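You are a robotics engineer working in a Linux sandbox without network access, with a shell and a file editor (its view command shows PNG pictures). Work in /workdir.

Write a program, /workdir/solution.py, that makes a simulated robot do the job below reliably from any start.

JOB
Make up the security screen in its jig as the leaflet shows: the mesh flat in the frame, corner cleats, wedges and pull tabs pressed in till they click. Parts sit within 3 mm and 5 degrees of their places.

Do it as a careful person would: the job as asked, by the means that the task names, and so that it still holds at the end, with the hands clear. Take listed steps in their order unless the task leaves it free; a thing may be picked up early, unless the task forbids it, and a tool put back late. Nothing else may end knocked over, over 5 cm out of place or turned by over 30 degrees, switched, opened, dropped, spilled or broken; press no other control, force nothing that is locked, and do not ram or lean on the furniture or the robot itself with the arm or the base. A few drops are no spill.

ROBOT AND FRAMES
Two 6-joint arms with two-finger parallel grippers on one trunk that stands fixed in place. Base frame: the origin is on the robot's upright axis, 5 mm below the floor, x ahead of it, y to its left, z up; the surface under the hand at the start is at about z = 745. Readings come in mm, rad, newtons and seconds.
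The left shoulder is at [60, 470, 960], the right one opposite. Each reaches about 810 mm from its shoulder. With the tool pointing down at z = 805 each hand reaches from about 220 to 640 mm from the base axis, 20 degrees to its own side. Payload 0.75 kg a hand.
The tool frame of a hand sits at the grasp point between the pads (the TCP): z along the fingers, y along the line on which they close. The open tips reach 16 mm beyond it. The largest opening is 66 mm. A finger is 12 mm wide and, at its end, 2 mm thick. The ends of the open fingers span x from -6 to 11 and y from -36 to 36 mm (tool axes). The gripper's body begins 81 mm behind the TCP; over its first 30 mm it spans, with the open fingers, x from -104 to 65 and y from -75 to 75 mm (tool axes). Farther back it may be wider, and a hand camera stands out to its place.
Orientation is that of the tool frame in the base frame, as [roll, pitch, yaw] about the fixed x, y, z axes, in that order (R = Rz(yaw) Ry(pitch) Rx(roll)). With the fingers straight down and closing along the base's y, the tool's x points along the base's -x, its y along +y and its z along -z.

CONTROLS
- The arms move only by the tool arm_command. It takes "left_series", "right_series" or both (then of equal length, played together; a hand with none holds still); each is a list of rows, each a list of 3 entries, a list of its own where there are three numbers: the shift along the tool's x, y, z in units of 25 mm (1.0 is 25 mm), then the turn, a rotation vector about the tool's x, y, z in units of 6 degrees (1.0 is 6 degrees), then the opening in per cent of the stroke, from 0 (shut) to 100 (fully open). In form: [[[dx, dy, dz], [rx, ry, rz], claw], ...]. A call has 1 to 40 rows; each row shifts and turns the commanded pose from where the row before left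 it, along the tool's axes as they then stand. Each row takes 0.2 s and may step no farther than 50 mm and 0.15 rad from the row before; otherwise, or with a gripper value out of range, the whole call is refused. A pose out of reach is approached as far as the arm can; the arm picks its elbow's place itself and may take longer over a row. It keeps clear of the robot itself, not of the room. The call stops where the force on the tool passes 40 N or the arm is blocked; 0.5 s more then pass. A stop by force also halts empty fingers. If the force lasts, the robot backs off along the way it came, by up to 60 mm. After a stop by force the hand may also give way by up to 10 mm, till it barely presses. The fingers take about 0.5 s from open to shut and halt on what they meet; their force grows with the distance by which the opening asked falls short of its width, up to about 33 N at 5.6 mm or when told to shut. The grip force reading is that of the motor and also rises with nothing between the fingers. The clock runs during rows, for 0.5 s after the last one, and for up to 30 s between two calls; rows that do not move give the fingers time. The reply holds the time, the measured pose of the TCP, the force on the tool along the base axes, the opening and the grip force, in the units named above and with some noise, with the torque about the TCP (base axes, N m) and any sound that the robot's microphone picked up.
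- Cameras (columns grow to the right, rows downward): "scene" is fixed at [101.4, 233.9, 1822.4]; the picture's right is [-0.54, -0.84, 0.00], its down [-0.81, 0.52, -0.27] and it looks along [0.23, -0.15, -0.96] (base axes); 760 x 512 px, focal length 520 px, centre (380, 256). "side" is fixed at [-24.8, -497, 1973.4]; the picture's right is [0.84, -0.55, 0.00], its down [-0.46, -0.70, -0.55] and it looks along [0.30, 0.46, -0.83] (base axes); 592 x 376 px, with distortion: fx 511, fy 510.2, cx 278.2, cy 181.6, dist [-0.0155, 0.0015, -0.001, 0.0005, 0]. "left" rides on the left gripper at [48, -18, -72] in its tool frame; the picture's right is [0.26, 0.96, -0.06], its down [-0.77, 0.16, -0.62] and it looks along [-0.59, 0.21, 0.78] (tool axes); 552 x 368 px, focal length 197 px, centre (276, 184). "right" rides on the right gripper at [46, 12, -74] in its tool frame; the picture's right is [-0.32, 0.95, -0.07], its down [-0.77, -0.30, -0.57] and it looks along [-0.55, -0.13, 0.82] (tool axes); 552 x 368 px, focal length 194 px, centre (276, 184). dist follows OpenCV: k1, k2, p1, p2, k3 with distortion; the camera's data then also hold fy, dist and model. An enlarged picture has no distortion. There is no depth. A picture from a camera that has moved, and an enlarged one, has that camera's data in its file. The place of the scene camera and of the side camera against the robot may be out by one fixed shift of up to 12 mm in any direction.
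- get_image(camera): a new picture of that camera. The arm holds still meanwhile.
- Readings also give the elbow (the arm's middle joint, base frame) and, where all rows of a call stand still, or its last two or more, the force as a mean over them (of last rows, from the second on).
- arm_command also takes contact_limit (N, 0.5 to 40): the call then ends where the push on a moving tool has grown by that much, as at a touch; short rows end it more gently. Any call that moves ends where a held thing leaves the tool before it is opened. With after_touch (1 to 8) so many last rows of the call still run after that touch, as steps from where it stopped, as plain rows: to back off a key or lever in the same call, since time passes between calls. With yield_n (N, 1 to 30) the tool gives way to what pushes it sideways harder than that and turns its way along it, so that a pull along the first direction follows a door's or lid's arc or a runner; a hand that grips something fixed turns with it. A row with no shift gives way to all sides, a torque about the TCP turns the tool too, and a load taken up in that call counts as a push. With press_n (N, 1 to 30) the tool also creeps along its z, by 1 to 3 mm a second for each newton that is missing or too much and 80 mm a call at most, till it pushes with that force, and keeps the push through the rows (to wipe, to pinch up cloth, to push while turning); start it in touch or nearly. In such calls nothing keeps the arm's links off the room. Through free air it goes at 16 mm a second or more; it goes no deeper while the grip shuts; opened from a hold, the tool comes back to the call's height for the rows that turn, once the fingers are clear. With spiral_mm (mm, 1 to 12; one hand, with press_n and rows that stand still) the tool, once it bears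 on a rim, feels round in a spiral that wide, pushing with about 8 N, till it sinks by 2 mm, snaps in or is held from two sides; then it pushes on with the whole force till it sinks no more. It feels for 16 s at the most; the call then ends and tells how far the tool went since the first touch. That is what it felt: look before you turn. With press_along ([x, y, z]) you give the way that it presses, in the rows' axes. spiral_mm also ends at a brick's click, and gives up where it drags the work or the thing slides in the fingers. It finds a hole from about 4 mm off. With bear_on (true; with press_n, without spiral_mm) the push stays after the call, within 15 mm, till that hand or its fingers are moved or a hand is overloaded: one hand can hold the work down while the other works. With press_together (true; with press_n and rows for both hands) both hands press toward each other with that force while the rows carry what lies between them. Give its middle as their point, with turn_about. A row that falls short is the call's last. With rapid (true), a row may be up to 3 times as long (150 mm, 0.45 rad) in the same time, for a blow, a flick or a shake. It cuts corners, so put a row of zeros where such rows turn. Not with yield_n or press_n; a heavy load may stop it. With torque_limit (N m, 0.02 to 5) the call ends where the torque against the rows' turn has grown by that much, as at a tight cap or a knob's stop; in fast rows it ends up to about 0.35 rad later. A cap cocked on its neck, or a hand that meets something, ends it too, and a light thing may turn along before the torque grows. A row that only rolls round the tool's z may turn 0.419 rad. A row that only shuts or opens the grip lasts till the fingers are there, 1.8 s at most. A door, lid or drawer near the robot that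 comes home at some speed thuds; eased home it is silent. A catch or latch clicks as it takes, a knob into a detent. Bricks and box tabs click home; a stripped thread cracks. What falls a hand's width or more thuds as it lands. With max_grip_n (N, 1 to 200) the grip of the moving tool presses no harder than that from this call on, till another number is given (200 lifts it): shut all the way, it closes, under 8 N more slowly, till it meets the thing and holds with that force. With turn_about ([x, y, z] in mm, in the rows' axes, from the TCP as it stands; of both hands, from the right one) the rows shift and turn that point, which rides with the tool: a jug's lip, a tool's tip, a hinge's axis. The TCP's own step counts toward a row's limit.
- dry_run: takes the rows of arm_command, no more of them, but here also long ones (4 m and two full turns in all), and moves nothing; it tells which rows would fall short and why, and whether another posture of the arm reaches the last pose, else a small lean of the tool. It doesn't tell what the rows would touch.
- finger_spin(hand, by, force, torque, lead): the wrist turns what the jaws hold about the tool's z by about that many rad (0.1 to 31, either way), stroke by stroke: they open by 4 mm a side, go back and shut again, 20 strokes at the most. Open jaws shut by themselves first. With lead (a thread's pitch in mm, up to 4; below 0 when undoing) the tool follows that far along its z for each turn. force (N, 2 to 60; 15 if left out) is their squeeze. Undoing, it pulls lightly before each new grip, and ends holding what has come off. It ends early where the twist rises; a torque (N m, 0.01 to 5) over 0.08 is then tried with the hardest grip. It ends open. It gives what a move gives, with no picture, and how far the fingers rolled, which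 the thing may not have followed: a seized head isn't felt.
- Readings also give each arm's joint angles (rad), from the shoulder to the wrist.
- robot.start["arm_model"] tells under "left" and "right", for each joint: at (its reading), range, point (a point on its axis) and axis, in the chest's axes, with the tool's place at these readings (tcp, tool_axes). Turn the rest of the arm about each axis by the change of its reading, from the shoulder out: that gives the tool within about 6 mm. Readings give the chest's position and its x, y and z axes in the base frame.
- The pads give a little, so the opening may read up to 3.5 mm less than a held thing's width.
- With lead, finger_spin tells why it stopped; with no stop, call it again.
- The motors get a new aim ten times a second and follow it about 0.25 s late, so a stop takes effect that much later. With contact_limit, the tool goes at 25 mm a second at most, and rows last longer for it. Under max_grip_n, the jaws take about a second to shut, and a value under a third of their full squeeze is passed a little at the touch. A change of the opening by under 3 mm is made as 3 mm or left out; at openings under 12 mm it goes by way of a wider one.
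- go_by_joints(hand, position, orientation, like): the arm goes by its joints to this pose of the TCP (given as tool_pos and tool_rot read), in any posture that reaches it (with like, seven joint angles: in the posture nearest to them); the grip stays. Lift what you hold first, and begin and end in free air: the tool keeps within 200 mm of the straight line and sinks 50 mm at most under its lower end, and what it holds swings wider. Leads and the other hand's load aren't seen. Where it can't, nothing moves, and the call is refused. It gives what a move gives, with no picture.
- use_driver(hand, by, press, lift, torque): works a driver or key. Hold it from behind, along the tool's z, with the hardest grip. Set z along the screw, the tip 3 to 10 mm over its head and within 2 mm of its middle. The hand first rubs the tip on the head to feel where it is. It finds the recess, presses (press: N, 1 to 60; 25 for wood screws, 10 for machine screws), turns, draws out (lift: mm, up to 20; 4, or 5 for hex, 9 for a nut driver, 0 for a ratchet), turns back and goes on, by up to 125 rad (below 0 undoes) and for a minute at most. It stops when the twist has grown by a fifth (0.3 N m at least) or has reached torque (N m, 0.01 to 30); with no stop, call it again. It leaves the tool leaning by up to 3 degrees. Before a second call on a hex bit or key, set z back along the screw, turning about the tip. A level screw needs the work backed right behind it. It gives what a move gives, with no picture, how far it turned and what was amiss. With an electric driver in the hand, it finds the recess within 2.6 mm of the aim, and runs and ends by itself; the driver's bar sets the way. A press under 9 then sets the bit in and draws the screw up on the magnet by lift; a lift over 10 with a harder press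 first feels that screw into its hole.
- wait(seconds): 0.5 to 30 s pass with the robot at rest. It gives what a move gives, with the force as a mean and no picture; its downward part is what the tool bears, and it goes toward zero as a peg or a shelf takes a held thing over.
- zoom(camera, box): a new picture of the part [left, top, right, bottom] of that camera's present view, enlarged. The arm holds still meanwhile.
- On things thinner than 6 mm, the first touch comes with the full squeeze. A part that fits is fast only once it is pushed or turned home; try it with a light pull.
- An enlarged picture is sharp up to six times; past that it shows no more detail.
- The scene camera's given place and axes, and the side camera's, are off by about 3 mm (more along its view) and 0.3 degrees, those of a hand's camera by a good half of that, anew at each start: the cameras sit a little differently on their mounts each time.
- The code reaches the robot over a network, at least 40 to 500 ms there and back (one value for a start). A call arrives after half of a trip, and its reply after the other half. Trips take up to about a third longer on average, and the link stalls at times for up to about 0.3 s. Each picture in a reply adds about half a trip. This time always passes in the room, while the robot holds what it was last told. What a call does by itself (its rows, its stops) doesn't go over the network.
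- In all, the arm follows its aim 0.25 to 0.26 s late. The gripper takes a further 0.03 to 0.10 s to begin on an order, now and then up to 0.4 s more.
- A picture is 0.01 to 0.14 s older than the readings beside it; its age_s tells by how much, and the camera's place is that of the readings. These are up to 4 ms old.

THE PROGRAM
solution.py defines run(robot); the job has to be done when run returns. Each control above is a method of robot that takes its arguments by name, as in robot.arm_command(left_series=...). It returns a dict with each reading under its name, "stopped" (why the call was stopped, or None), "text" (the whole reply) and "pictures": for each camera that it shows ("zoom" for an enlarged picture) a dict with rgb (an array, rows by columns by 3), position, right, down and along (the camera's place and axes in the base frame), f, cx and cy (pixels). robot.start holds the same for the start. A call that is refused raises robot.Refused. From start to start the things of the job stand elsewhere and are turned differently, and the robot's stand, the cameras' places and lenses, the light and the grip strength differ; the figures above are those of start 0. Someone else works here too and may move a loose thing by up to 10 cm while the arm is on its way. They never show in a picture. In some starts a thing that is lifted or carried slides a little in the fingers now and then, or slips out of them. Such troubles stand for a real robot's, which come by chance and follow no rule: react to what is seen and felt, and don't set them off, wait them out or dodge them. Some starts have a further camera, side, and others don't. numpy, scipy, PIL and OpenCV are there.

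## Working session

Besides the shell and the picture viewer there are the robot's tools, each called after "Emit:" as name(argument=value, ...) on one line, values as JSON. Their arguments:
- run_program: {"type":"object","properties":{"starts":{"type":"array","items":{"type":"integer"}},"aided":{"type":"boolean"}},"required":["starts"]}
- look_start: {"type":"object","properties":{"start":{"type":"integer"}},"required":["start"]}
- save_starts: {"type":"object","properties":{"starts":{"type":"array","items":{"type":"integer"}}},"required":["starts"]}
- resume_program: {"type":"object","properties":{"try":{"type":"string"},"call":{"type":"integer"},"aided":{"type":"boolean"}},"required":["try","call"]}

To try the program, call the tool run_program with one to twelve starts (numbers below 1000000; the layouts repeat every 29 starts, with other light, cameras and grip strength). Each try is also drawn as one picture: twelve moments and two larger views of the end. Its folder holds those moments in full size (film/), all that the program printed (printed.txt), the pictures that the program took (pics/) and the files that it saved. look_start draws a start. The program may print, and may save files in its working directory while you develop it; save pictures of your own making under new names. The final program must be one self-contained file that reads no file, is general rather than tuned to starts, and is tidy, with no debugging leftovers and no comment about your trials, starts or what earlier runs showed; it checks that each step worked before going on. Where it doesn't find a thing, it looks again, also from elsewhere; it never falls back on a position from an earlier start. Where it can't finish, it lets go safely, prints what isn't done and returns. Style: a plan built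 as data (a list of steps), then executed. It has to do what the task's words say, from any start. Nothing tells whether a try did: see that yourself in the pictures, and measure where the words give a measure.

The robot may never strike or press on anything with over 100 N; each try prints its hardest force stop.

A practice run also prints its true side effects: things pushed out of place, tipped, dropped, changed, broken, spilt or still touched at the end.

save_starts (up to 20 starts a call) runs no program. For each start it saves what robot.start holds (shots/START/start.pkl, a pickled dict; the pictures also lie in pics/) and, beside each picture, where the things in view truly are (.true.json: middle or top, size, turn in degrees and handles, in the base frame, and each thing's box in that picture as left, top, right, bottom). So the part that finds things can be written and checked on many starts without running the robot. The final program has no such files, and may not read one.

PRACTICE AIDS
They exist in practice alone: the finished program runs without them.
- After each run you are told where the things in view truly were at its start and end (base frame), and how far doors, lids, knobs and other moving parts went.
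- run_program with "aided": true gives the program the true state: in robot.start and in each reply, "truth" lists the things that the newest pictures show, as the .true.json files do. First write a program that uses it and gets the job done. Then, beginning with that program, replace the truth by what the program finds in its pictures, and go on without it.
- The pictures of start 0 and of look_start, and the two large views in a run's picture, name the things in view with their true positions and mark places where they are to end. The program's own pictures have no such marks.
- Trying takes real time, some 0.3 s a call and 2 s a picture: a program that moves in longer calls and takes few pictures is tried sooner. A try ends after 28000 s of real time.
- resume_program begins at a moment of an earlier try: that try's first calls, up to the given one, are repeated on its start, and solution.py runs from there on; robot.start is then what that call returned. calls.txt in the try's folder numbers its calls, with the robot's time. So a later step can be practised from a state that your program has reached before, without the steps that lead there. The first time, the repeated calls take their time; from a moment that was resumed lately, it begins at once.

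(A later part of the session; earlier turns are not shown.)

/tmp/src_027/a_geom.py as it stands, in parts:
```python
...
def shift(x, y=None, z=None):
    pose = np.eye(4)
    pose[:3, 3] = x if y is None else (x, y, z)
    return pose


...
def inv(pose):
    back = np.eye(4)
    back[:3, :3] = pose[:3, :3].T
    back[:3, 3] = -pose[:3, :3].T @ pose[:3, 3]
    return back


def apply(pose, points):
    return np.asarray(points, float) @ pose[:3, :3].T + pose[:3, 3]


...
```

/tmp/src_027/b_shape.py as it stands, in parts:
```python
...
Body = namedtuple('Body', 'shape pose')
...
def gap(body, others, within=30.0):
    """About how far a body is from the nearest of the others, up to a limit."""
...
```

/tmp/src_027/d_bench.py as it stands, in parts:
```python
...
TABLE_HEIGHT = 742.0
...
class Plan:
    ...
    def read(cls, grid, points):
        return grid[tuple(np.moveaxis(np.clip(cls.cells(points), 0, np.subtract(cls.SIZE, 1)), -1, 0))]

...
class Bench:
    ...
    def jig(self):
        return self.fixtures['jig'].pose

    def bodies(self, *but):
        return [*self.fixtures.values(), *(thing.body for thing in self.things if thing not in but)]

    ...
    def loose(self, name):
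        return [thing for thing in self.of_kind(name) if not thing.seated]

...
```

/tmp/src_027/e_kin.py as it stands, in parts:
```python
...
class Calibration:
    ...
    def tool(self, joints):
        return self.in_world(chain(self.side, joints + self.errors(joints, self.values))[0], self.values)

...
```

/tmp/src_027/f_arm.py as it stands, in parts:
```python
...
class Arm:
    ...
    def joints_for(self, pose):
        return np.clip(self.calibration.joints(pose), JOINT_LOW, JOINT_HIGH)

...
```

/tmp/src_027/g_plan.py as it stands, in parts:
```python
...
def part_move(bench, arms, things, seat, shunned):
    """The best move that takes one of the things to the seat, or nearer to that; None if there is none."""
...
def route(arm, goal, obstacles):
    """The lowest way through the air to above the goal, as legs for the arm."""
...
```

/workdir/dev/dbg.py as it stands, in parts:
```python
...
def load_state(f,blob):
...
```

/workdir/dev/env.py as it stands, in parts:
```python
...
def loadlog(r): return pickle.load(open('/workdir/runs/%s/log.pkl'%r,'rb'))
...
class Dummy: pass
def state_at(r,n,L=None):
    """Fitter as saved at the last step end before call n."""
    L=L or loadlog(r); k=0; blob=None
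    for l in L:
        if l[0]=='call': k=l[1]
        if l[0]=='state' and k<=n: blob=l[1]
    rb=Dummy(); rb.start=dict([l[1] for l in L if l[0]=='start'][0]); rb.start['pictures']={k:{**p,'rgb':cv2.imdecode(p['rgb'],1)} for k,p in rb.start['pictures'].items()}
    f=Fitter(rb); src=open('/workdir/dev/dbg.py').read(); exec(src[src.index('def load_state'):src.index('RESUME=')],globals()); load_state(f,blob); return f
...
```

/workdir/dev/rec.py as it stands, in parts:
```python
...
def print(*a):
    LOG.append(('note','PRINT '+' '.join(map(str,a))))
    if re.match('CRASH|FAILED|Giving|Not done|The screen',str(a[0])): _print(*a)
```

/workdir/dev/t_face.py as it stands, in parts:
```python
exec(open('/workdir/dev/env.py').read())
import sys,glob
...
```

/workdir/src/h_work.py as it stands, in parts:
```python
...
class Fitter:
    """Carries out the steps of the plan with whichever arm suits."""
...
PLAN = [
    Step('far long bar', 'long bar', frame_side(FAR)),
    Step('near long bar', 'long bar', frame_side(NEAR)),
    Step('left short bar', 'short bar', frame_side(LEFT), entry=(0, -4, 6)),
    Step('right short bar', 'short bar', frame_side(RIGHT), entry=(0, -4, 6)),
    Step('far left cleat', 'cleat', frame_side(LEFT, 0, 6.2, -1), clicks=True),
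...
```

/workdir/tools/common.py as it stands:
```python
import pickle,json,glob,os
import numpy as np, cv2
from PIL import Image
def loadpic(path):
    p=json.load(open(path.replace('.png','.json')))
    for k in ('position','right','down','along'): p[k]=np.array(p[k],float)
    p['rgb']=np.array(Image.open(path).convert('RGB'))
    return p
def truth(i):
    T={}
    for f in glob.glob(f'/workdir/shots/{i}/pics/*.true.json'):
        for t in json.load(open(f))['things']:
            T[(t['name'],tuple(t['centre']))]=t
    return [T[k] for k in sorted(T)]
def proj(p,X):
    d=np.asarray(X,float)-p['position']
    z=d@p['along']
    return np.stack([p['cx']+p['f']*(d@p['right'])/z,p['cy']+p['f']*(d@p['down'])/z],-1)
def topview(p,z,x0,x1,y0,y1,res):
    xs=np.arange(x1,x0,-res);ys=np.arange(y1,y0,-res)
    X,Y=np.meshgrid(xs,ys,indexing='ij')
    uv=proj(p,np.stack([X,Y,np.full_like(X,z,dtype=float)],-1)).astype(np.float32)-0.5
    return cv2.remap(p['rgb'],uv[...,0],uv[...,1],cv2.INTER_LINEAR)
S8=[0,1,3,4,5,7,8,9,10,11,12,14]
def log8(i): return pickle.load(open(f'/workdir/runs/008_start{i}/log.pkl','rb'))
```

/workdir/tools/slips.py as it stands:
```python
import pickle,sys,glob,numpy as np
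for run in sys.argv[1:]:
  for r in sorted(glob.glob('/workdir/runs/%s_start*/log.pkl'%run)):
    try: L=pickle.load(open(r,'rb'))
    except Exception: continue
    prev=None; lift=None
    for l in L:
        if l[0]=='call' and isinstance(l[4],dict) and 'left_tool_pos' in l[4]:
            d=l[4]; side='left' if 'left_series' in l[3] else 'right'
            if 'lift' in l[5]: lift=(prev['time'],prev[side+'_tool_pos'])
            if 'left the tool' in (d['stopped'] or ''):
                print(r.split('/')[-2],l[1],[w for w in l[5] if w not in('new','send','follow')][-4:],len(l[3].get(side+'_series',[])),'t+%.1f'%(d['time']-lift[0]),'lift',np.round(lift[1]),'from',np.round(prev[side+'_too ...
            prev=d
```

```bash
cd /workdir && sed -i "s/prev=None; lift=None/prev=None; lift=(0,[0,0,0])/" tools/slips.py && python3 tools/slips.py 012 014 016 017 018 019 020 021 022 023 024 025 026 028 | sed -e 's/  */ /g' -e "s/'//g"; cat tools/low.py
```

```text
014_start1 136 [fit, pick, glide, glide] 4 t+254.6 lift [0 0 0] from [375. 263. 758.] to [376. 265. 794.] 33.2
018_start11 103 [bring, travel, arrive, arrive] 17 t+141.8 lift [0 0 0] from [393. 344. 788.] to [451. 299. 809.] 37.5
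018_start11 129 [pick, glide, glide] 4 t+181.8 lift [0 0 0] from [400. 338. 757.] to [402. 339. 794.] 37.8
018_start11 283 [pick, glide, glide] 4 t+427.4 lift [0 0 0] from [547. 401. 751.] to [545. 402. 784.] 36.3
018_start12 360 [spread, glide, glide] 4 t+651.3 lift [0 0 0] from [ 466. -116. 778.] to [ 464. -116. 804.] 18.1
018_start5 341 [bring, travel, arrive, arrive] 18 t+662.2 lift [0 0 0] from [ 489. -408. 789.] to [ 515. -244. 813.] 34.6
018_start7 55 [bring, travel, arrive, arrive] 40 t+87.9 lift [0 0 0] from [604. 258. 780.] to [604. 260. 853.] 38.1
019_start1 75 [bring, travel, arrive, arrive] 17 t+148.1 lift [0 0 0] from [660. 300. 784.] to [518. 76. 810.] 34.0
019_start5 854 [bring, travel, arrive, arrive] 38 t+1511.8 lift [0 0 0] from [ 517. -229. 807.] to [ 516. -211. 835.] 14.4
019_start6 201 [bring, travel, arrive, arrive] 40 t+338.6 lift [0 0 0] from [573. 86. 790.] to [501. 155. 870.] 39.0
022_start12 473 [bring, travel, arrive, arrive] 40 t+869.7 lift [0 0 0] from [ 430. -235. 806.] to [ 461. -130. 865.] 15.8
022_start13 352 [carry_out, advance, spread, sweep] 3 t+591.2 lift [0 0 0] from [ 613. -397. 772.] to [ 612. -399. 784.] 27.8
022_start2 59 [bring, settle, arrive, arrive] 6 t+113.4 lift [0 0 0] from [554. 103. 776.] to [553. 102. 778.] 36.5
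022_start2 324 [pick, pick, glide, glide] 4 t+606.1 lift [0 0 0] from [266. 168. 756.] to [266. 169. 792.] 14.2
022_start5 180 [bring, travel, arrive, arrive] 40 t+371.2 lift [0 0 0] from [572. 183. 786.] to [488. 136. 867.] 34.6
022_start7 240 [bring, travel, arrive, arrive] 31 t+418.7 lift [0 0 0] from [540. 330. 789.] to [515. 269. 811.] 38.1
023_start63 76 [pick, lift, glide, glide] 4 t+2.5 lift [461. -30. 771.] from [461. -30. 771.] to [459. -31. 802.] 34.8
023_start66 46 [bring, travel, arrive, arrive] 40 t+10.9 lift [564. 409. 748.] from [562. 409. 778.] to [584. 151. 874.] 38.1
023_start71 204 [bring, travel, arrive, arrive] 40 t+3.8 lift [350. 64. 758.] from [350. 62. 788.] to [350. 63. 792.] 37.2
024_start61 591 [pick, lift, glide, glide] 4 t+1.7 lift [382. 114. 801.] from [382. 114. 801.] to [384. 119. 822.] 14.2
024_start62 553 [bring, travel, arrive, arrive] 40 t+9.3 lift [ 455. -256. 771.] from [ 456. -254. 804.] to [ 512. -109. 880.] 14.6
024_start65 236 [bring, travel, arrive, arrive] 40 t+5.1 lift [470. 263. 758.] from [468. 263. 790.] to [470. 261. 844.] 38.0
024_start66 74 [bring, settle, arrive, arrive] 6 t+28.1 lift [564. 409. 748.] from [614. 89. 787.] to [616. 87. 789.] 37.8
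024_start68 600 [bring, travel, arrive, arrive] 37 t+4.8 lift [ 474. -390. 779.] from [ 471. -389. 812.] to [ 470. -386. 852.] 14.6
024_start70 414 [bring, travel, arrive, arrive] 40 t+9.1 lift [ 432. -232. 772.] from [ 430. -233. 805.] to [ 460. -135. 868.] 15.7
024_start71 482 [bring, travel, arrive, arrive] 40 t+10.0 lift [ 460. -250. 779.] from [ 459. -251. 812.] to [ 487. -127. 869.] 15.5
025_start91 72 [bring, travel, arrive, arrive] 19 t+4.6 lift [469. 454. 757.] from [467. 454. 792.] to [566. 324. 807.] 34.6
025_start91 676 [pick, lift, glide, glide] 4 t+2.0 lift [ 406. -348. 772.] from [ 406. -348. 772.] to [ 408. -348. 811.] 14.4
025_start91 694 [pick, lift, glide, glide] 4 t+2.4 lift [ 414. -244. 772.] from [ 414. -244. 772.] to [ 415. -244. 807.] 14.4
025_start96 892 [carry_out, free_hands, glide, glide] 4 t+2.9 lift [ 421. -116. 756.] from [ 421. -115. 789.] to [ 422. -115. 791.] 17.6
025_start98 562 [rescue, travel, arrive, arrive] 40 t+7.6 lift [560. 58. 771.] from [558. 58. 800.] to [467. 178. 855.] 16.9
025_start98 598 [bring, travel, arrive, arrive] 40 t+9.4 lift [ 426. -202. 774.] from [ 423. -203. 806.] to [ 469. -118. 870.] 15.4
026_start120 502 [bring, travel, arrive, arrive] 40 t+9.6 lift [ 454. -253. 772.] from [ 452. -255. 805.] to [ 502. -118. 878.] 14.3
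026_start123 698 [bring, travel, arrive, arrive] 40 t+9.8 lift [ 461. -278. 777.] from [ 459. -278. 809.] to [ 495. -179. 864.] 16.1
026_start124 652 [bring, travel, arrive, arrive] 29 t+7.6 lift [ 467. -174. 763.] from [ 466. -176. 796.] to [338. 79. 828.] 16.0
026_start124 798 [bring, travel, arrive, arrive] 21 t+5.6 lift [342. 1. 766.] from [339. 4. 797.] to [470. 108. 840.] 16.0
026_start126 516 [pick, lift, glide, glide] 4 t+2.0 lift [ 475. -396. 778.] from [ 475. -396. 778.] to [ 475. -395. 813.] 14.6
026_start127 605 [bring, travel, arrive, arrive] 40 t+3.0 lift [ 424. -311. 770.] from [ 421. -310. 802.] to [ 421. -310. 808.] 16.7
026_start128 508 [bring, travel, arrive, arrive] 40 t+8.3 lift [ 430. -230. 773.] from [ 428. -229. 805.] to [ 465. -130. 872.] 15.7
026_start129 417 [carry_out, advance, spread, sweep] 3 t+56.2 lift [312. 481. 769.] from [ 613. -396. 772.] to [ 614. -398. 786.] 28.1
026_start129 649 [rescue, travel, arrive, arrive] 40 t+8.4 lift [552. 58. 785.] from [549. 62. 810.] to [475. 162. 870.] 15.5
026_start129 749 [bring, travel, arrive, arrive] 40 t+10.5 lift [ 417. -250. 779.] from [ 416. -250. 813.] to [ 469. -125. 870.] 15.5
026_start130 160 [bring, settle, arrive, arrive] 6 t+11.9 lift [625. 202. 756.] from [381. -77. 785.] to [381. -76. 786.] 37.3
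028_start146 239 [bring, travel, arrive, arrive] 40 t+4.3 lift [460. 11. 785.] from [458. 8. 811.] to [458. 7. 865.] 33.3
028_start150 733 [rescue, lift, glide, glide] 4 t+2.0 lift [ 496. -228. 782.] from [ 496. -228. 782.] to [ 493. -229. 815.] 14.6
028_start151 54 [pick, lift, glide, glide] 4 t+1.9 lift [359. 411. 757.] from [359. 411. 757.] to [360. 413. 795.] 38.6
028_start157 499 [bring, travel, arrive, arrive] 40 t+8.2 lift [ 428. -230. 772.] from [ 426. -231. 806.] to [ 463. -131. 869.] 15.7
028_start158 678 [bring, travel, arrive, arrive] 40 t+9.5 lift [ 418. -252. 779.] from [ 416. -254. 815.] to [ 482. -114. 870.] 15.4
028_start158 699 [bring, travel, arrive, arrive] 40 t+9.0 lift [ 410. -157. 770.] from [ 411. -161. 804.] to [ 464. -141. 889.] 15.3
028_start158 830 [advance, tumble, glide, glide] 7 t+17.9 lift [ 480. -187. 767.] from [ 496. -204. 766.] to [ 496. -204. 767.] 11.1
028_start158 859 [advance, tumble, glide, glide] 7 t+18.9 lift [ 507. -195. 767.] from [ 495. -206. 766.] to [ 493. -211. 766.] 11.3
import pickle,sys,glob,re
for r in sorted(glob.glob('/workdir/runs/%s_start*'%sys.argv[1]),key=lambda s:int(s.split('start')[-1])):
    out=""; n=0
    import os
    if not os.path.exists(r+"/log.pkl"): continue
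    for l in pickle.load(open(r+'/log.pkl','rb')):
        if l[0]=='call': n=l[1]
        if l[0]!='note': continue
        t=l[1].split()
        if t[0]=='STEP': out+=' %s@%d:'%(t[1],n)
        elif t[0]=='lower':
            v=[float(x) for x in re.findall(r'-?[\d.]+',l[1])]; out+='v' if v[2]<4.5 else '(%.0f,%.0f,%.0f)'%tuple(v[:3])
        elif t[0]=='press' and (t[2]=='True' or float(t[1])>7): out+='*' if t[2]=='True' else 'o'
        elif t[0]=='!' and t[1] in('seat','relay','tumble','rescue','haul','spread','inspect','watch_sheet'): out+='!'+('S' if 'slipped' in l[1] else 'M' if 'missed' in l[1] else 'L' if 'where it was' in l[1] and 'sent' not in l[1] else 'K' if 'stopped' in l[1] or 'sent' in l[1] else '')
        else: out+={'pick':'p','tumble':'T','rescue':'R','relay':'_','haul':'~','touch':'t'}.get(t[0],'')
    print(r.split('start')[-1]+':',out[:int(sys.argv[2]) if len(sys.argv)>2 else 420].replace('-0,','0,').replace('t~','~'),n)
```

```bash
cd /workdir && grep -E '^155 s(9|10|12) ' runs/028_start155/notes.txt | grep -v -E 'watch_load' | sed -e 's/  */ /g' | cut -c5-150 | head -90
```

```text
s9 595 STEP 9 far long wedge
s9 597 survey lw1.7[ 436 -461 758] lw1.7[ 477 -455 758]
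s9 607 pick w 14.7 in hand [ 0.3 0.2 -1.8 -0.5 -2. -0.3]
s9 609 DROP [ 504.1 -450.1 809.6]
s9 610 ! seat the long wedge slipped out of the fingers
s9 610 PRINT far long wedge: the long wedge slipped out of the fingers
s9 618 survey lw1.8[ 414 -457 758] lw1.9[ 473 -455 758]
s9 629 pick w 13.7 in hand [ 0.8 -0.2 -1.4 0.3 -0.2 0.5]
s9 659 lower [-0.5 -0.3 2.8 -0. 0.2 0.1]
s9 685 press 6.0 False
s9 692 press 30.0 False
s9 696 review True [-0.1 1.2 0.5 0.1 0. 0.1] TRUE d[-11 5 9] tilt 90 vs 0
s9 696 seat right cost 0.9 at [53.8 0. 9.5] z [-10. 0.] off [-0.1 1.2 0.5 0.1 0. 0.1] click False
s9 701 touch -3.2
s9 704 press 30.0 False
s9 706 review False [-0. 0. 0. 0. 0. 0.] TRUE d[-22 5 8] tilt 49 vs 0
s9 706 PRINT far long wedge: the long wedge is not where it was put
s9 713 survey lw1.9[ 473 -455 758] lw?1.9[ 559 -116 773]/49
s9 719 touch -0.5
s9 725 lower [ 5. 1.5 -0.1 0.3 0.3 -0. ]
s9 731 survey lw1.9[ 473 -455 758] lw1.8[354 -15 748]/47
s9 731 rescue right cost 5.3 at [ 0. -2.7 5. ] z [ 20. -46.] to [352.8 -14.7 747.3]
s9 744 pick w 14.7 in hand [-1.6 0.3 -1.2 -0. 1.8 -0.3]
s9 751 lower [ 1.2 1.5 -0.3 0.3 -0.2 0.2]
s9 775 press 6.0 False
s9 780 press 30.0 True
s9 782 seat right cost 1.4 at [-53.8 0. 11. ] z [28. 0.] off [ 0.1 0.3 -3.5 -4. 2.1 -0.4] click True
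s10 782 STEP 10 near long wedge
s10 786 survey lw1.8[354 -15 748]/47
s10 798 pick w 14.9 in hand [ -0.4 -0.8 -4.6 -12.8 3. -1.1]
s10 811 lower [ 0.6 -0.1 0.8 -0.1 -0.1 0.1]
s10 834 press 6.0 False
s10 841 press 30.0 False
s10 845 review True [-3. 5.5 1.9 -1.6 0.6 -0.3] TRUE d[-4 8 8] tilt 0 vs 2
s10 845 seat right cost 6.5 at [-53.8 0.5 9.9] z [ 10. -14.] off [-3. 5.5 1.9 -1.6 0.6 -0.3] click False
s10 853 pick w 14.7 in hand [ 1.1 -0.1 -0.4 -0.1 0.5 -0.3]
s10 873 lower [ 0.1 1.5 0.4 0.3 -0.2 0.5]
s10 892 press 6.0 False
s10 899 press 30.0 False
s10 903 review True [-2. 2.6 5.5 -2.3 -0.3 -0.7] TRUE d[-3 7 4] tilt 13 vs 2
s10 903 seat right cost 0.7 at [-53.8 0. 9.5] z [10. 0.] off [-2. 2.6 5.5 -2.3 -0.3 -0.7] click False
s10 911 ! pick the long wedge was missed by the fingers
s10 911 ! seat the long wedge was missed by the fingers
s10 911 PRINT near long wedge: the long wedge was missed by the fingers
s10 916 survey lw?1.9[ 448 -116 777]/53
s10 921 touch 2.0
s10 925 lower [-2.4 8.5 3.3 0.6 0.6 -0.1]
s10 931 survey lw1.8[348 -51 748]/49
s10 931 rescue right cost 5.1 at [ 0. -4.5 4. ] z [ 0. -54.] to [341.4 -50.7 748.5]
s10 942 pick w 14.9 in hand [ -3.9 -0.6 -2.8 -13.4 2.8 -0.1]
s10 970 lower [-1.3 0.8 1.1 0.4 0.1 0.1]
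s10 994 press 6.0 False
s10 1001 press 30.0 False
s10 1005 review False [-0. 0. 0. 0. 0. 0.] TRUE d[-4 7 3] tilt 0 vs 0
s10 1005 seat right cost 6.5 at [53.8 0.5 9.9] z [-10. -14.] off [-0. 0. 0. 0. 0. 0.] click False
s10 1010 touch 1.8
s10 1012 press 30.0 True
s12 1067 STEP 12 left short wedge
s12 1069 survey sw1.5[ 726 -395 749]
s12 1082 pick w 14.7 in hand [-0.1 0.9 5.7 -7.5 -0.3 -0.4]
s12 1093 lower [ 0.6 2.3 3.3 0.2 -0.5 0.3]
s12 1117 press 6.0 False
s12 1124 press 30.0 False
s12 1128 review False [0. 0. 0. 0. 0. 0.] TRUE d[-4 8 8] tilt 27 vs 0
s12 1128 seat right cost 4.7 at [-24.5 0. 11.5] z [35. -6.] off [0. 0. 0. 0. 0. 0.] click False
s12 1134 touch -0.2
s12 1140 press 30.0 False
s12 1142 review True [ 0. -0.2 -0.5 0.3 0.1 1.5] TRUE d[-4 6 9] tilt 38 vs 0
s12 1148 touch 0.5
s12 1155 press 33.0 False
s12 1157 review False [0. 0. 0. 0. 0. 0.] TRUE d[-4 3 6] tilt 64 vs 0
s12 1157 PRINT left short wedge: the short wedge is not where it was put
s12 1162 survey sw?1.8[512 -23 774]/44
s12 1170 touch 1.4
s12 1176 lower [-1.1 0.4 1.5 -0.1 0.3 -0. ]
s12 1182 survey sw1.8[338 -95 749]
s12 1182 rescue right cost 5.4 at [-13.9 -2.7 4.6] z [ 20. -41.] to [339.8 -94.3 747.1]
s12 1185 ! pick the short wedge lies otherwise than it seemed to
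s12 1185 ! seat the short wedge lies otherwise than it seemed to
s12 1185 PRINT left short wedge: the short wedge lies otherwise than it seemed to
s12 1189 survey sw1.8[336 -94 747]/50
s12 1200 pick w 14.7 in hand [ -0.9 -0.6 0. -13.8 1.3 -0. ]
s12 1208 lower [ 2.1 0.3 1. 0. -0.4 0.5]
s12 1210 relay right cost 10.6 at [-44.1 1.6 10.8] z [ 28. -12.] to [ 552.1 -304.7 749.3]
s12 1220 pick w 14.7 in hand [ 2.9 0.1 0.6 0.1 -0.2 0. ]
s12 1228 lower [ 1. 2.1 2.9 0.5 -0.8 0.4]
s12 1252 press 6.0 False
s12 1259 press 30.0 False
s12 1263 review False [0. 0. 0. 0. 0. 0.] TRUE d[-3 8 3] tilt 0 vs 0
s12 1263 seat right cost 0.6 at [-24.5 0. 10.4] z [20. 0.] off [0. 0. 0. 0. 0. 0.] click False
```

```bash
cd /workdir && cat src/e_kin.py && cat dev/env.py && python3 - <<'E'
import pickle,numpy as np
np.set_printoptions(precision=2,suppress=True,linewidth=200)
from scipy.spatial.transform import Rotation as R
for r,n in (('028_start157',499),('028_start158',678),('028_start158',699),('026_start128',508),('026_start120',502)):
    L=pickle.load(open('runs/%s/log.pkl'%r,'rb'))
    for l in L:
        if l[0]=='call' and n-2<=l[1]<=n and isinstance(l[4],dict) and 'right_tool_pos' in l[4]:
            d=l[4]; p=np.array(d['right_tool_pos'])
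            w=min([t for t in d.get('truth',[]) if 'long mesh' in t['name']],key=lambda t:np.linalg.norm(t['centre']-p))
            print(r,l[1],p,R.from_euler('xyz',d['right_tool_rot']).as_matrix()[:,[0,2]].T.ravel(),d['right_joint angles'],d['right_grip_width'],np.round(w['centre']),w['tilt'],w['yaw'],d['right_force'])
            if l[1]==n: print('   ',d['stopped'],[x for x in d['text'].split('\n') if 'heard' in x or 'row' in x])
E
```

```text
# ---------------------------------------------------------------- kinematics

UPPER_ARM, CRANK, FOREARM, HAND = 305.85, 0.196, 300.0, 199.75
JOINT_LOW = np.array([-2.9, -1.7, 0.25, -2.9, 0.2, -2.9])
JOINT_HIGH = np.array([2.9, 1.168, 2.64, 2.9, 2.09, 2.9])
DOWN = np.diag([-1.0, 1, -1, 1])
PLINTH_CORNER = (160, 590, 819)
HAND_BALLS = np.array([(x, side * y, z, radius) for side in SIDES for x, y, z, radius in (
    (1, 38, -41, 49), (4, 35, -86, 62), (9, 22, -90, 68), (-103, 19, -117, 35), (0, 0, -160, 65))])


def chain(side, joints):
    """The tool pose, and the twist about the tool's origin that each joint makes."""
    pose, origins, axes = shift(SHOULDERS[side]), [], []
    angles = joints + np.array([0, CRANK, -CRANK, 0, 0, 0])
    for angle, axis, length in zip(angles, (Z, Y, Y, Z, Y, Z), (0, UPPER_ARM, FOREARM, 0, 0, HAND)):
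        origins.append(pose[:3, 3])
        axes.append(pose[:3, :3] @ axis)
        pose = pose @ turn(angle * axis) @ shift(length * Z)
    return pose, np.c_[np.cross(axes, pose[:3, 3] - origins), axes].T


def joints_of(side, poses):
    """The joint angles for one or many tool poses; the elbow is straight where they are out of reach."""
    wrist = poses[..., :3, 3] - HAND * poses[..., :3, 2] - SHOULDERS[side]
    x, y, z = np.moveaxis(wrist, -1, 0)
    cosine = (x * x + y * y + z * z - UPPER_ARM ** 2 - FOREARM ** 2) / (2 * UPPER_ARM * FOREARM)
    waist, bend = np.arctan2(y, x), np.arccos(np.clip(cosine, -1, 1))
    lean = np.arctan2(np.hypot(x, y), z) - np.arctan2(FOREARM * np.sin(bend), UPPER_ARM + FOREARM * np.cos(bend))
    forearm = Rotation.from_euler('ZY', np.stack([waist, lean + bend], -1)).as_matrix()
    hand = np.swapaxes(forearm, -1, -2) @ poses[..., :3, :3]
    return np.stack([waist, lean - CRANK, bend + CRANK, np.arctan2(hand[..., 1, 2], hand[..., 0, 2]),
                     np.arccos(np.clip(hand[..., 2, 2], -1, 1)), np.arctan2(hand[..., 2, 1], -hand[..., 2, 0])], -1)


def plinth_room(side, joints):
    """How far the hand is from where the robot would hold it back from its plinth, for many sets of joint angles."""
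    waist, shoulder, elbow = joints.T[:3]
    upper, fore = (Rotation.from_euler('ZY', np.c_[waist, shoulder + bend]) for bend in (CRANK, elbow))
    wrist = SHOULDERS[side] + upper.apply(UPPER_ARM * Z) + fore.apply(FOREARM * Z)
    hand = fore.as_matrix() @ Rotation.from_euler('ZYZ', joints[:, 3:]).as_matrix()
    centres = wrist[:, None] + (HAND_BALLS[:, :3] + HAND * Z) @ hand.transpose(0, 2, 1)
    return (np.linalg.norm(np.maximum(np.abs(centres) - PLINTH_CORNER, 0), axis=2) - HAND_BALLS[:, 3]).min(1)


class Calibration:
    """Where the tool and its camera truly are for given joint readings; it learns from each picture."""
    OFFSETS, SAG, BASE, SCALE, CAMERA = slice(0, 6), slice(6, 10), slice(10, 16), 16, slice(17, 23)
    DOUBTS = np.r_[0.012, 0.012, 0.012, 0.04, 0.04, 0.05, 0.005, 0.005, 0.012, 0.005,
                   [8.0] * 3, [0.005] * 3, 0.006, [1.6] * 3, [0.003] * 3]
    ANCHOR = np.array([480.0, 0.0, 760.0])

    def __init__(self, side, mount):
        self.side, self.mount = side, mount
        self.values, self.covariance = np.zeros_like(self.DOUBTS), np.diag(self.DOUBTS ** 2)
        self.last_place = self.ANCHOR

    def errors(self, joints, values):
        """True joint angles less their readings."""
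        _, shoulder, elbow, roll, pitch, _ = np.moveaxis(joints, -1, 0)
        fore = np.sin(shoulder + elbow)
        loads = (np.sin(shoulder + CRANK), fore, -fore * np.sin(roll) * np.sin(pitch),
                 fore * np.cos(roll) * np.cos(pitch) + np.cos(shoulder + elbow) * np.sin(pitch))
        errors = np.zeros_like(joints) + values[self.OFFSETS]
        errors[..., 1:5] += np.stack(loads, -1) * values[self.SAG]
        return errors

    def base(self, values):
        return twisted(np.eye(4), values[self.BASE], self.ANCHOR)

    def in_world(self, pose, values):
        return self.base(values) @ shift((pose[:3, 3] - self.ANCHOR) * values[self.SCALE]) @ pose

    def tool(self, joints):
        return self.in_world(chain(self.side, joints + self.errors(joints, self.values))[0], self.values)

    def camera_in_tool(self, values):
        return twisted(self.mount, values[self.CAMERA])

    def camera(self, joints, values):
        tool = chain(self.side, joints + self.errors(joints, values))[0]
        return self.in_world(tool @ self.camera_in_tool(values), values)

    def joints(self, poses):
        """The readings at which the tool truly has these poses."""
        poses = inv(self.base(self.values)) @ poses
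        poses[..., :3, 3] = self.ANCHOR + (poses[..., :3, 3] - self.ANCHOR) / (1 + self.values[self.SCALE])
        true = joints_of(self.side, poses)
        return true - self.errors(true - self.values[self.OFFSETS], self.values)

    def rates(self, camera, pivot):
        """The twist of a camera pose, given as a function of the values, for a change of each value."""
        pose, steps = camera(self.values), np.diag(self.DOUBTS * 0.01)
        return np.array([twist_between(pose, camera(self.values + step), pivot) / step.sum() for step in steps]).T

    def wander(self, place):
        """The scene camera's map is not quite true to scale, so it holds less well far from the last look."""
        self.covariance[self.BASE, self.BASE] += doubt_of(0.003 * np.linalg.norm(place - self.last_place), 0)
        self.last_place = place

    def learn(self, view, camera, pivot, landmarks, others, play=doubt_of(0.25, 0.08), least=0.45):
        """Corrects the values and the view's pose by where the landmarks show, given the play that they have.

        The match that is returned holds the motion that remains for the landmarks; it is None if they don't show.
        """
        rates = self.rates(camera, pivot)
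        doubt = 2 * rates @ self.covariance @ rates.T + play + doubt_of(0.7, 0.25)
        before = view.pose = camera(self.values)
        found = match([(view, others)], landmarks, pivot, doubt)
        if found.share < least or found.count < 15:
            return None
        seen = -twist_between(np.eye(4), found.motion, pivot)
        damping = np.linalg.inv(np.eye(6) + 0.2 * found.information @ play) * 0.2
        pull = damping @ (found.information + np.linalg.inv(doubt)) @ seen
        self.covariance = np.linalg.inv(np.linalg.inv(self.covariance) + rates.T @ damping @ found.information @ rates)
        self.values = self.values + self.covariance @ rates.T @ pull
        view.pose = camera(self.values)
        return found._replace(motion=view.pose @ inv(before) @ found.motion)


import sys,glob,pickle,time,os
os.environ.setdefault('OMP_NUM_THREADS','1');os.environ.setdefault('OPENBLAS_NUM_THREADS','1')
sys.path.insert(0,'/workdir/tools')
from common import loadpic,log8,S8,truth,Image
for f in sorted(glob.glob('/workdir/src/*.py')): exec(compile(open(f).read(),f,'exec'))
np.set_printoptions(linewidth=200,suppress=True,precision=2)
def overlay(view,bodies,others=(),g=0.7,im=None,col=(0,255,255)):
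    if im is None: im=np.ascontiguousarray((255*(view.rgb/255.)**g).astype('uint8'))
    e=visible_edges(view,bodies,list(others))
    if len(e.points)==0: return im
    pl,ev=edge_peaks(view,e,3,2); ok=((abs(pl)<1.2*e.blur[:,None])&(ev>.3)).any(1)
    for u,o in zip(view.project(e.points)[0],ok): cv2.circle(im,(int(u[0]*16),int(u[1]*16)),12,col if o else (255,0,0),-1,cv2.LINE_AA,4)
    return im
def sheet(ims,cols=3,w=480,out='/tmp/a.png'):
    h=int(w*ims[0].shape[0]/ims[0].shape[1]); ims=[cv2.resize(i,(w,h),interpolation=cv2.INTER_AREA) for i in ims]
    while len(ims)%cols: ims.append(ims[0]*0)
    Image.fromarray(np.vstack([np.hstack(ims[k:k+cols]) for k in range(0,len(ims),cols)])).save(out)
def label(im,t): cv2.putText(im,t,(4,16),0,.55,(0,0,0),3);cv2.putText(im,t,(4,16),0,.55,(255,255,0),1); return im
def readpose(s,h):
    T=shift(np.array(s[h+'_tool_pos'],float));T[:3,:3]=Rotation.from_euler('xyz',s[h+'_tool_rot']).as_matrix();return T
class FakeScene:
    def __init__(s,i):
        L=log8(i); s.L=L
        s.full=[l for l in L if l[0]=='pic' and l[2]=='full'][0]; s.truth=pickle.load(open('/workdir/dev/truth%d.pkl'%i,'rb')); s.full=s.full[4]
        T=[l[1]['rgb'].astype('f4') for l in L if l[0]=='tile']; F=cv2.resize(s.full['rgb'].astype('f4'),(2280,1536))
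        for k in range(9):
            r=F[k//3*512:][:512,k%3*760:][:,:760]; T[k]=T[k]*np.median((r+1)/(T[k]+1))
        s.big=np.vstack([np.hstack(T[k:k+3]) for k in(0,3,6)]); s.n=0
    def get_image(s,camera): return {'pictures':{'scene':s.full}}
    def zoom(s,camera,box):
        s.n+=1; l,t,r,b=box; k=760/(r-l); p=dict(s.full); p.update(f=p['f']*k,cx=(p['cx']-l)*k,cy=(p['cy']-t)*k)
        M=np.array([[3/k,0,3*l+1.5/k-.5],[0,3/k,3*t+1.5/k-.5]])
        p['rgb']=np.clip(cv2.warpAffine(s.big,M,(760,512),flags=cv2.WARP_INVERSE_MAP|cv2.INTER_CUBIC),0,255).astype('u1')
        return {'pictures':{'zoom':p}}
def loadbench(i):
    s,F,T=pickle.load(open('/workdir/dev/bench/bench%d.pkl'%i,'rb')); b=Bench(None); b.scale=s; b.kinds=part_kinds(s)
    b.fixtures.update({k:Body({'jig':Shape(jig_solids(),s),'leaflet':Shape(leaflet_solids()),'rest':Shape(rest_solids())}[k],v) for k,v in F.items() if k in('jig','leaflet','rest')})
    b.things=[Thing(b.kinds[n],p,doubt_of(1,1)) for n,p in T if abs(p[1,3])<590 or p[1,3]>0]; b.footprints=np.vstack([apply(p,s.corners) for s,p in [b.fixtures['jig']]+[t.body for t in b.things]]); return b
def topmap(b,extra=(),k=0.36):
    im=np.full((int(760*k),int(1400*k),3),235,'u1'); P=lambda p:np.c_[(700-p[:,1])*k,(900-p[:,0])*k].round().astype('i4')
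    for s in SHOULDERS.values():
        for r in (590,700): cv2.circle(im,tuple(int(v) for v in P(s[None])[0]),int(r*k),(150,150,255),1,cv2.LINE_AA)
    for shape,pose in sorted([*b.bodies(),*extra],key=lambda o:o.pose[2,3]):
        cv2.fillConvexPoly(im,cv2.convexHull(P(apply(pose,shape.corners))),[int(c*.85) for c in shape.colours[0]],cv2.LINE_AA)
    return im
def loadlog(r): return pickle.load(open('/workdir/runs/%s/log.pkl'%r,'rb'))
def logpic(L,n):
    c=[l for l in L if l[0]=='call' and l[1]==n][0]; p=dict(list(c[4]['pictures'].values())[0]); p['rgb']=cv2.imdecode(p['rgb'],1); return p
def picnums(L,a,b): return [l[1] for l in L if l[0]=='call' and a<=l[1]<=b and l[2] in('get_image','zoom') and isinstance(l[4],dict)]
def bright(p,g=.7): return np.ascontiguousarray((255*(p['rgb']/255.)**g).astype('u1'))
class Replay:
    def __init__(s,r):
        s.L=loadlog(r); s.S=[l[1] for l in s.L if l[0]=='shapes'][0]; s.cache={}; s.M=[]; n=0
        for l in s.L:
            if l[0]=='call': n=l[1]
            if l[0]=='match': s.M.append((n,l))
    def shape(s,k):
        if k not in s.cache: s.cache[k]=Shape([Solid(*x) for x in s.S[k][0]],s.S[k][1])
        return s.cache[k]
    def B(s,bs): return [Body(s.shape(k),p.astype(float)) for k,p in bs]
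    def args(s,l):
        sights,bodies,pivot,doubt=l[5]; out=[]
        for n,w,pose,o in sights:
            v=View(logpic(s.L,n),pose); out.append((v.woven(w[0]) if w else v,s.B(o)))
        return out,s.B(bodies),pivot,doubt
    def pick(s,who,a=0,b=1e9): return [(n,l) for n,l in s.M if a<=n<=b and re.search(who,l[1])]
    def draw(s,n,l,again=False,k=0,filt=False):
        sights,bodies,pivot,doubt=s.args(l)
        if again: m=match(sights,bodies,pivot,doubt); M,sh=m.motion,m.share
        else: M,sh=twisted(np.eye(4),l[4],pivot),l[2]
        v,o=sights[k]
        return label(overlay(v,[Body(b.shape,M@b.pose) for b in bodies],o,im=np.ascontiguousarray((v.smooth*1.5).clip(0,255).astype('u1')) if filt else None),'%d %s %.2f'%(n,l[1],sh))
class Dummy: pass
def state_at(r,n,L=None):
    """Fitter as saved at the last step end before call n."""
    L=L or loadlog(r); k=0; blob=None
    for l in L:
        if l[0]=='call': k=l[1]
        if l[0]=='state' and k<=n: blob=l[1]
    rb=Dummy(); rb.start=dict([l[1] for l in L if l[0]=='start'][0]); rb.start['pictures']={k:{**p,'rgb':cv2.imdecode(p['rgb'],1)} for k,p in rb.start['pictures'].items()}
    f=Fitter(rb); src=open('/workdir/dev/dbg.py').read(); exec(src[src.index('def load_state'):src.index('RESUME=')],globals()); load_state(f,blob); return f
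def scenes(L): return [l[1] for l in L if l[0]=='call' and l[2]=='get_image' and l[3]['camera']=='scene']
class LogScene:
    """Serves a logged scene picture and the logged zooms that followed it."""
    def __init__(s,L,n):
        s.full=logpic(L,n); s.z=[]; s.hit=s.n=0
        for l in L:
            if l[0]=='call' and l[1]==n: s.truth=l[4].get('truth')
            if l[0]=='call' and l[1]>n:
                if l[2]!='zoom': break
                s.z.append((np.array(l[3]['box']),logpic(L,l[1])))
    def get_image(s,camera): return {'pictures':{'scene':s.full}}
    def zoom(s,camera,box):
        s.n+=1; l,t,r,b=box; m=.12*(r-l); C=[(B[2]-B[0],k) for k,(B,p) in enumerate(s.z) if B[0]<l+1.5*m and B[1]<t+m and B[2]>r-1.5*m and B[3]>b-m]
        if C: s.hit+=1; return {'pictures':{'zoom':s.z[min(C)[1]][1]}}
        k=760/(r-l); p=dict(s.full); p.update(f=p['f']*k,cx=(p['cx']-l)*k,cy=(p['cy']-t)*k)
        p['rgb']=cv2.warpAffine(p['rgb'],np.array([[1/k,0,l+.5/k-.5],[0,1/k,t+.5/k-.5]]),(760,512),flags=cv2.WARP_INVERSE_MAP|cv2.INTER_CUBIC)
        return {'pictures':{'zoom':p}}
028_start157 497 [ 426.  -230.6  805.7] [-0.37  0.72 -0.58  0.24 -0.53 -0.81] [0.826, 0.684, 0.0, 1.559, -0.6, 1.241, 2.236] 15.7 [ 450. -294.  786.] 0 -66.0 [3.5, 4.2, -3.8]
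028_start157 499 [ 463.1 -131.4  869.3] [-0.77 -0.63 -0.1   0.02  0.15 -0.99] [0.658, 0.625, 0.0, 1.292, 0.119, 1.127, -0.075] 0.0 [ 431. -165.  748.] 164 11.0 [0.8, 1.0, -0.3]
    stopped in row 26 (right hand): the held thing left the tool; the commanded pose is now the measured one ['stopped in row 26 (right hand): the held thing left the tool; the commanded pose is now the measured one']
028_start158 676 [ 416.4 -254.4  814.7] [-0.07  0.73 -0.68  0.06 -0.68 -0.74] [0.792, 0.756, 0.0, 1.442, -0.539, 1.497, 2.464] 15.4 [ 421. -319.  797.] 2 -85.0 [5.0, 5.0, -2.9]
028_start158 678 [ 482.  -114.3  869.7] [-0.74 -0.66 -0.14 -0.07  0.28 -0.96] [0.604, 0.714, 0.0, 1.148, 0.288, 1.187, -0.234] 0.0 [ 477. -151.  751.] 0 6.0 [4.9, 2.0, 0.1]
    stopped in row 31 (right hand): the held thing left the tool; the commanded pose is now the measured one ['stopped in row 31 (right hand): the held thing left the tool; the commanded pose is now the measured one']
028_start158 697 [ 411.1 -161.3  804.3] [ 0.82  0.01  0.57  0.56  0.13 -0.82] [0.869, 0.454, 0.0, 2.021, -1.178, 0.38, -1.271] 15.3 [ 479. -156.  785.] 2 4.0 [4.2, 3.9, -5.4]
028_start158 699 [ 463.5 -140.7  888.8] [-0.53 -0.78 -0.34  0.34  0.17 -0.93] [0.721, 0.429, 0.0, 1.604, -0.141, 0.738, -0.136] 0.0 [ 501. -163.  769.] 170 -92.0 [3.0, 1.9, -0.2]
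    stopped in row 29 (right hand): the held thing left the tool; the commanded pose is now the measured one ['stopped in row 29 (right hand): the held thing left the tool; the commanded pose is now the measured one']
026_start128 506 [ 428.3 -229.1  805.4] [-0.36  0.72 -0.59  0.25 -0.53 -0.81] [0.829, 0.688, 0.0, 1.555, -0.614, 1.236, 2.246] 15.7 [ 451. -292.  785.] 1 -67.0 [2.5, 2.7, -4.5]
026_start128 508 [ 464.9 -129.5  871.5] [-0.77 -0.63 -0.11  0.02  0.15 -0.99] [0.658, 0.628, 0.0, 1.278, 0.119, 1.134, -0.082] 0.0 [ 446. -163.  748.] 42 12.0 [-0.8, -0.6, -0.5]
    stopped in row 26 (right hand): the held thing left the tool; the commanded pose is now the measured one ['stopped in row 26 (right hand): the held thing left the tool; the commanded pose is now the measured one']
026_start120 500 [ 452.5 -254.7  805. ] [ 0.06  0.83 -0.56 -0.1  -0.55 -0.83] [0.668, 0.838, 0.0, 1.239, -0.379, 1.534, 2.429] 14.3 [ 447. -316.  787.] 0 -97.0 [3.7, 2.2, -3.3]
026_start120 502 [ 502.3 -117.6  878.3] [-0.8  -0.58 -0.17 -0.    0.28 -0.96] [0.59, 0.723, 0.0, 1.103, 0.255, 1.173, -0.145] 0.0 [ 498. -138.  743.] 49 -2.0 [2.9, 1.5, 0.0]
    stopped in row 30 (right hand): the held thing left the tool; the commanded pose is now the measured one ['stopped in row 30 (right hand): the held thing left the tool; the commanded pose is now the measured one']
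```

```bash
cd /workdir && python3 tools/entry.py 028s155:9 028s155:10 028s155:12 028s150:11 | sed -e 's/ ; F/ F/g'; grep -n -A14 'def wedge_solids\|def bar_solids' src/b_shape.py; grep -n 'BAR_LEDGE' src/b_shape.py | head -2
```

```text
028s155:9 657 [-3 2 11] t88 h16 F[-5 -10 -8] F[-6 -10 -8] ; [-4 0 11] t88 h16 F[0 2 -10] ; [-1 3 10] t88 h13 F[6 10 2] ; [2 1 10] t88 h13 F[1 0 0] ; [2 3 11] t88 h13 F[-6 -12 1] ; [2 3 10] t88 h13 F[3 3 0] ; [2 2 10] t88 h12 F[4 4 -1] F[0 -6 -2] ; [2 2 7] t88 h8 F[9 10 -3] ; [2 2 7] t87 h8 F[8 6 -3] F[9 8 -3] ; [2 1 7] t87 h8 F[10 9 -3] F[9 6 -6] F[1 -13 -10] F[1 -13 -9] ; [2 1 7] t88 h8 F[-3 -8 -10] F[4 7 -5] F[1 -2 -4] F[10 10 -6] F[10 8 -6] ; [2 1 7] t87 h8 F[4 -3 -4] F[6 -2 -2] F[6 -4 -5] F[14 10 -4] F[16 10 -3] ; [2 2 7] t87 h8 F[9 13 -2]
028s155:10 811 [-4 -2 8] t6 h10 F[0 -1 -3] ; [-1 -3 7] t4 h8 F[6 -7 2] ; [3 -3 7] t4 h8 F[7 -6 3] F[9 -9 4] ; [3 -3 7] t3 h8 F[7 -8 -2] ; [3 -3 7] t4 h8 F[1 2 -3] ; [3 -3 7] t3 h8 F[2 3 -7] F[1 3 -6] F[3 6 -6] F[1 6 -9] ; [3 -2 7] t3 h7 F[3 4 -8] F[3 -2 -10] ; [3 -3 7] t3 h8 F[7 -5 -5] F[8 -6 -3] ; [3 -4 8] t3 h8 F[7 -2 2] ; [3 -4 8] t2 h8 F[9 -6 -1] F[9 -4 0] F[9 -3 -3] F[11 -4 -1] F[10 -2 -2] ; [3 -4 8] t1 h8 F[9 3 -3] F[3 0 -4]
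028s155:12 1091 [-2 -3 8] t2 h8 F[0 1 -4] ; [-3 -3 8] t2 h8 F[1 1 -7] F[-6 -9 -11] ; [1 -1 6] t1 h6 F[10 11 3] ; [1 0 6] t1 h6 F[6 6 2] F[6 4 2] ; [1 -1 6] t1 h5 F[11 8 2] ; [1 -1 6] t1 h6 F[11 7 2] ; [2 0 6] t1 h6 F[11 3 2] ; [2 0 7] t1 h7 F[3 0 3] ; [1 1 7] t1 h7 F[8 7 -4] ; [1 2 7] t1 h6 F[7 3 -2] ; [2 2 7] t1 h7 F[7 0 -1] ; [1 2 7] t0 h6 F[6 -2 -7] F[4 -6 -9] F[9 1 -11] F[9 0 -10] F[7 5 -7] F[10 9 -4] ; [2 3 7] t0 h6 F[16 13 0] ; [2 4 7] t0 h6 F[5 -2 -5] F[8 -2 -6] F[7 -5 -6] F[8 -4 -10] F[-1 -1 -7]
028s150:11 712 [-7 1 11] t4 h15 F[0 1 -7] F[0 2 -13] ; [-3 0 10] t4 h15 F[7 -4 2] ; [1 0 9] t4 h13 F[8 -3 3] F[9 -5 3] ; [0 -1 7] t4 h11 F[8 -5 0] ; [0 -1 6] t4 h11 F[8 -5 0] ; [-1 0 1] t0 h1 F[4 -2 1] ; [0 0 1] t1 h2 F[3 -3 -1]
130:def bar_solids(half, pocket):
131-    """Origin under the middle of the outer wall, y inward."""
132-    steps = (0, 2.4, 14.8, 20.9, 27.3, 29.3, BAR_WIDTH)
133-    heights = (BAR_HEIGHT, BAR_FLOOR, BAR_HEIGHT, BAR_FLOOR, BAR_HEIGHT, BAR_LEDGE)
134-    solids = [Solid([[(end * (half - 0.35 - y), y, z) for y, z in ((a, 0), (b, 0), (b, h), (a, h))]
135-                     for end in SIDES], GREEN) for a, b, h in zip(steps, steps[1:], heights)]
136-    ribs = [block((end * 13.3, end * 19), (2.4, 14.8), (BAR_FLOOR, BAR_HEIGHT), GREEN) for end in SIDES]
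137-    return solids + ribs * pocket
138-
139-
140-def cleat_solids():
141-    """Origin under the outer corner, the legs along x and y."""
142-    head, plug = ((0.3, 48.3), (0.3, 15.2)), ((2.7, 47.3), (2.7, 14.5))
143-    return ([block(*head[::way], (7.8, 15.6), WHITE, 1.0) for way in SIDES]
144-            + [block(*plug[::way], (0, 7.8), WHITE, foot=(1.2, 1.8)) for way in SIDES])
--
147:def wedge_solids(half, tongue):
148-    """Origin under the middle of the tongue, x along it."""
149-    return [block((-half, half), (-8, 8), (7, 15), DARK, 1.5),
150-            block((-tongue, tongue), (-3, 3), (0, 7), DARK, foot=(1.1, 1.4))]
151-
152-
153-def tab_solids():
154-    """Origin under the middle of the plug, x along it."""
155-    return [block((-13, 13), (-5.8, 5.8), (0, 7.8), DARK, foot=(1.2, 1.8)),
156-            block((-16, 16), (-6.7, 6.7), (7.8, 12), DARK, 0.9),
157-            block((-13, 13), (-3.5, 3.5), (12, 28.6), DARK, 2.0)]
158-
159-
160-def mesh_solids():
161-    return [block((-MESH_LONG, MESH_LONG), (-MESH_SHORT, MESH_SHORT), (0, 2), DARK)]
116:BAR_WIDTH, BAR_HEIGHT, BAR_FLOOR, BAR_LEDGE = 36.0, 14.0, 6.0, 11.4
133:    heights = (BAR_HEIGHT, BAR_FLOOR, BAR_HEIGHT, BAR_FLOOR, BAR_HEIGHT, BAR_LEDGE)
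```

```bash
cd /workdir && cat > dev/t_route.py <<'E'
exec(open('/workdir/dev/env.py').read())
src=open('/workdir/dev/dbg.py').read(); exec(src[src.index('def load_state'):src.index('RESUME=')],globals())
cache='/tmp/route_cases.pkl'
if not os.path.exists(cache):
    C=[]
    for r in sorted(glob.glob('/workdir/runs/028_start*')+glob.glob('/workdir/runs/026_start12[037]')):
        L=loadlog(r.split('/')[-1]); f=state_at(None,1e9,L)
        for k,blob in enumerate([l[1] for l in L if l[0]=='state'],1):
            if k>=len(PLAN) or k==8: continue
            load_state(f,blob); step=PLAN[k]; b=f.bench; things=b.loose(step.kind)
            if not things: continue
            seat=b.jig@shift((b.scale-1)*step.place[:3,3])@step.place
            m=part_move(b,f.arms,things,seat,[])
            if m and m.manner!='haul': C.append((r.split('/')[-1],k,blob,f.arms.index(m.arm),b.things.index(m.thing),m.thing.pose,m.grip.pose,m.goal,m.grip.width,m.manner))
    st=dict([l[1] for l in L if l[0]=='start'][0]); st['pictures']={k:{**p,'rgb':cv2.imdecode(p['rgb'],1)} for k,p in st['pictures'].items()}
    pickle.dump((st,C),open(cache,'wb'))
st,C=pickle.load(open(cache,'rb')); rb=Dummy(); rb.start=st; f=Fitter(rb); R=[]
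for r,k,blob,a,t,pose,grip,goal,w,manner in C:
    load_state(f,blob); arm=f.arms[a]; thing=f.bench.things[t]; arm.joints=arm.joints_for(shift(33*Z)@pose@grip); arm.load,arm.load_in_tool,arm.width,arm.opening=thing,inv(grip),w,0
    t0=time.time(); obs=f.bench.bodies(thing); legs=route(arm,shift(35*Z)@goal@grip,obs); dt=time.time()-t0
    S=np.vstack([np.linspace(p[0],q[0],16) for p,q in zip(legs,legs[1:])]); P=[arm.calibration.tool(j)@inv(grip) for j in S]; sh=thing.kind.shape
    low=np.array([apply(p,sh.corners)[:,2].min()-TABLE_HEIGHT for p in P]); g=min(min(gap(Body(sh,p),obs) for p in P),low.min()); mids=np.array([apply(p,sh.middle) for p in P])
    tilt=max(np.degrees(np.arccos(np.clip(p[2,:3]@pose[2,:3],-1,1))) for p in P); xin=min(mids[0,0],mids[-1,0])-mids[:,0].min()
    R.append((g,mids[:,2].max()-TABLE_HEIGHT,tilt,xin))
    if g<15 or R[-1][1]>170 or xin>30: print(r[9:],k,manner,'gap %.0f top %.0f tilt %.0f inward %.0f %.1fs'%(*R[-1],dt))
print(len(R),np.percentile(R,[5,50,95],axis=0).T.round())
E
time python3 dev/t_route.py
```

```text
Traceback (most recent call last):
  File "/workdir/dev/t_route.py", line 13, in <module>
    m=part_move(b,f.arms,things,seat,[])
  File "/workdir/src/g_plan.py", line 313, in part_move
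    for detours, found in enumerate(zip(*map(options, things)), 1):
                          ~~~~~~~~~^^^^^^^^^^^^^^^^^^^^^^^^^^^^^^^
  File "/workdir/src/g_plan.py", line 289, in options
    yield relay(bench, arms, thing, wary(rolling, shunned), next_face,
          ~~~~~^^^^^^^^^^^^^^^^^^^^^^^^^^^^^^^^^^^^^^^^^^^^^^^^^^^^^^^
  File "/workdir/src/g_plan.py", line 206, in relay
    places, crowding = bench.free_places(thing, face) if first and later else ([], [])
                       ~~~~~~~~~~~~~~~~~^^^^^^^^^^^^^
  File "/workdir/src/d_bench.py", line 259, in free_places
    strange = cv2.dilate(np.uint8(self.latest.contrast > 0.2) * (1 - explained), np.ones((7, 7)))
                                  ^^^^^^^^^^^^^^^^^^^^
AttributeError: 'NoneType' object has no attribute 'contrast'

real	0m4.847s
user	0m4.634s
sys	0m0.151s
```

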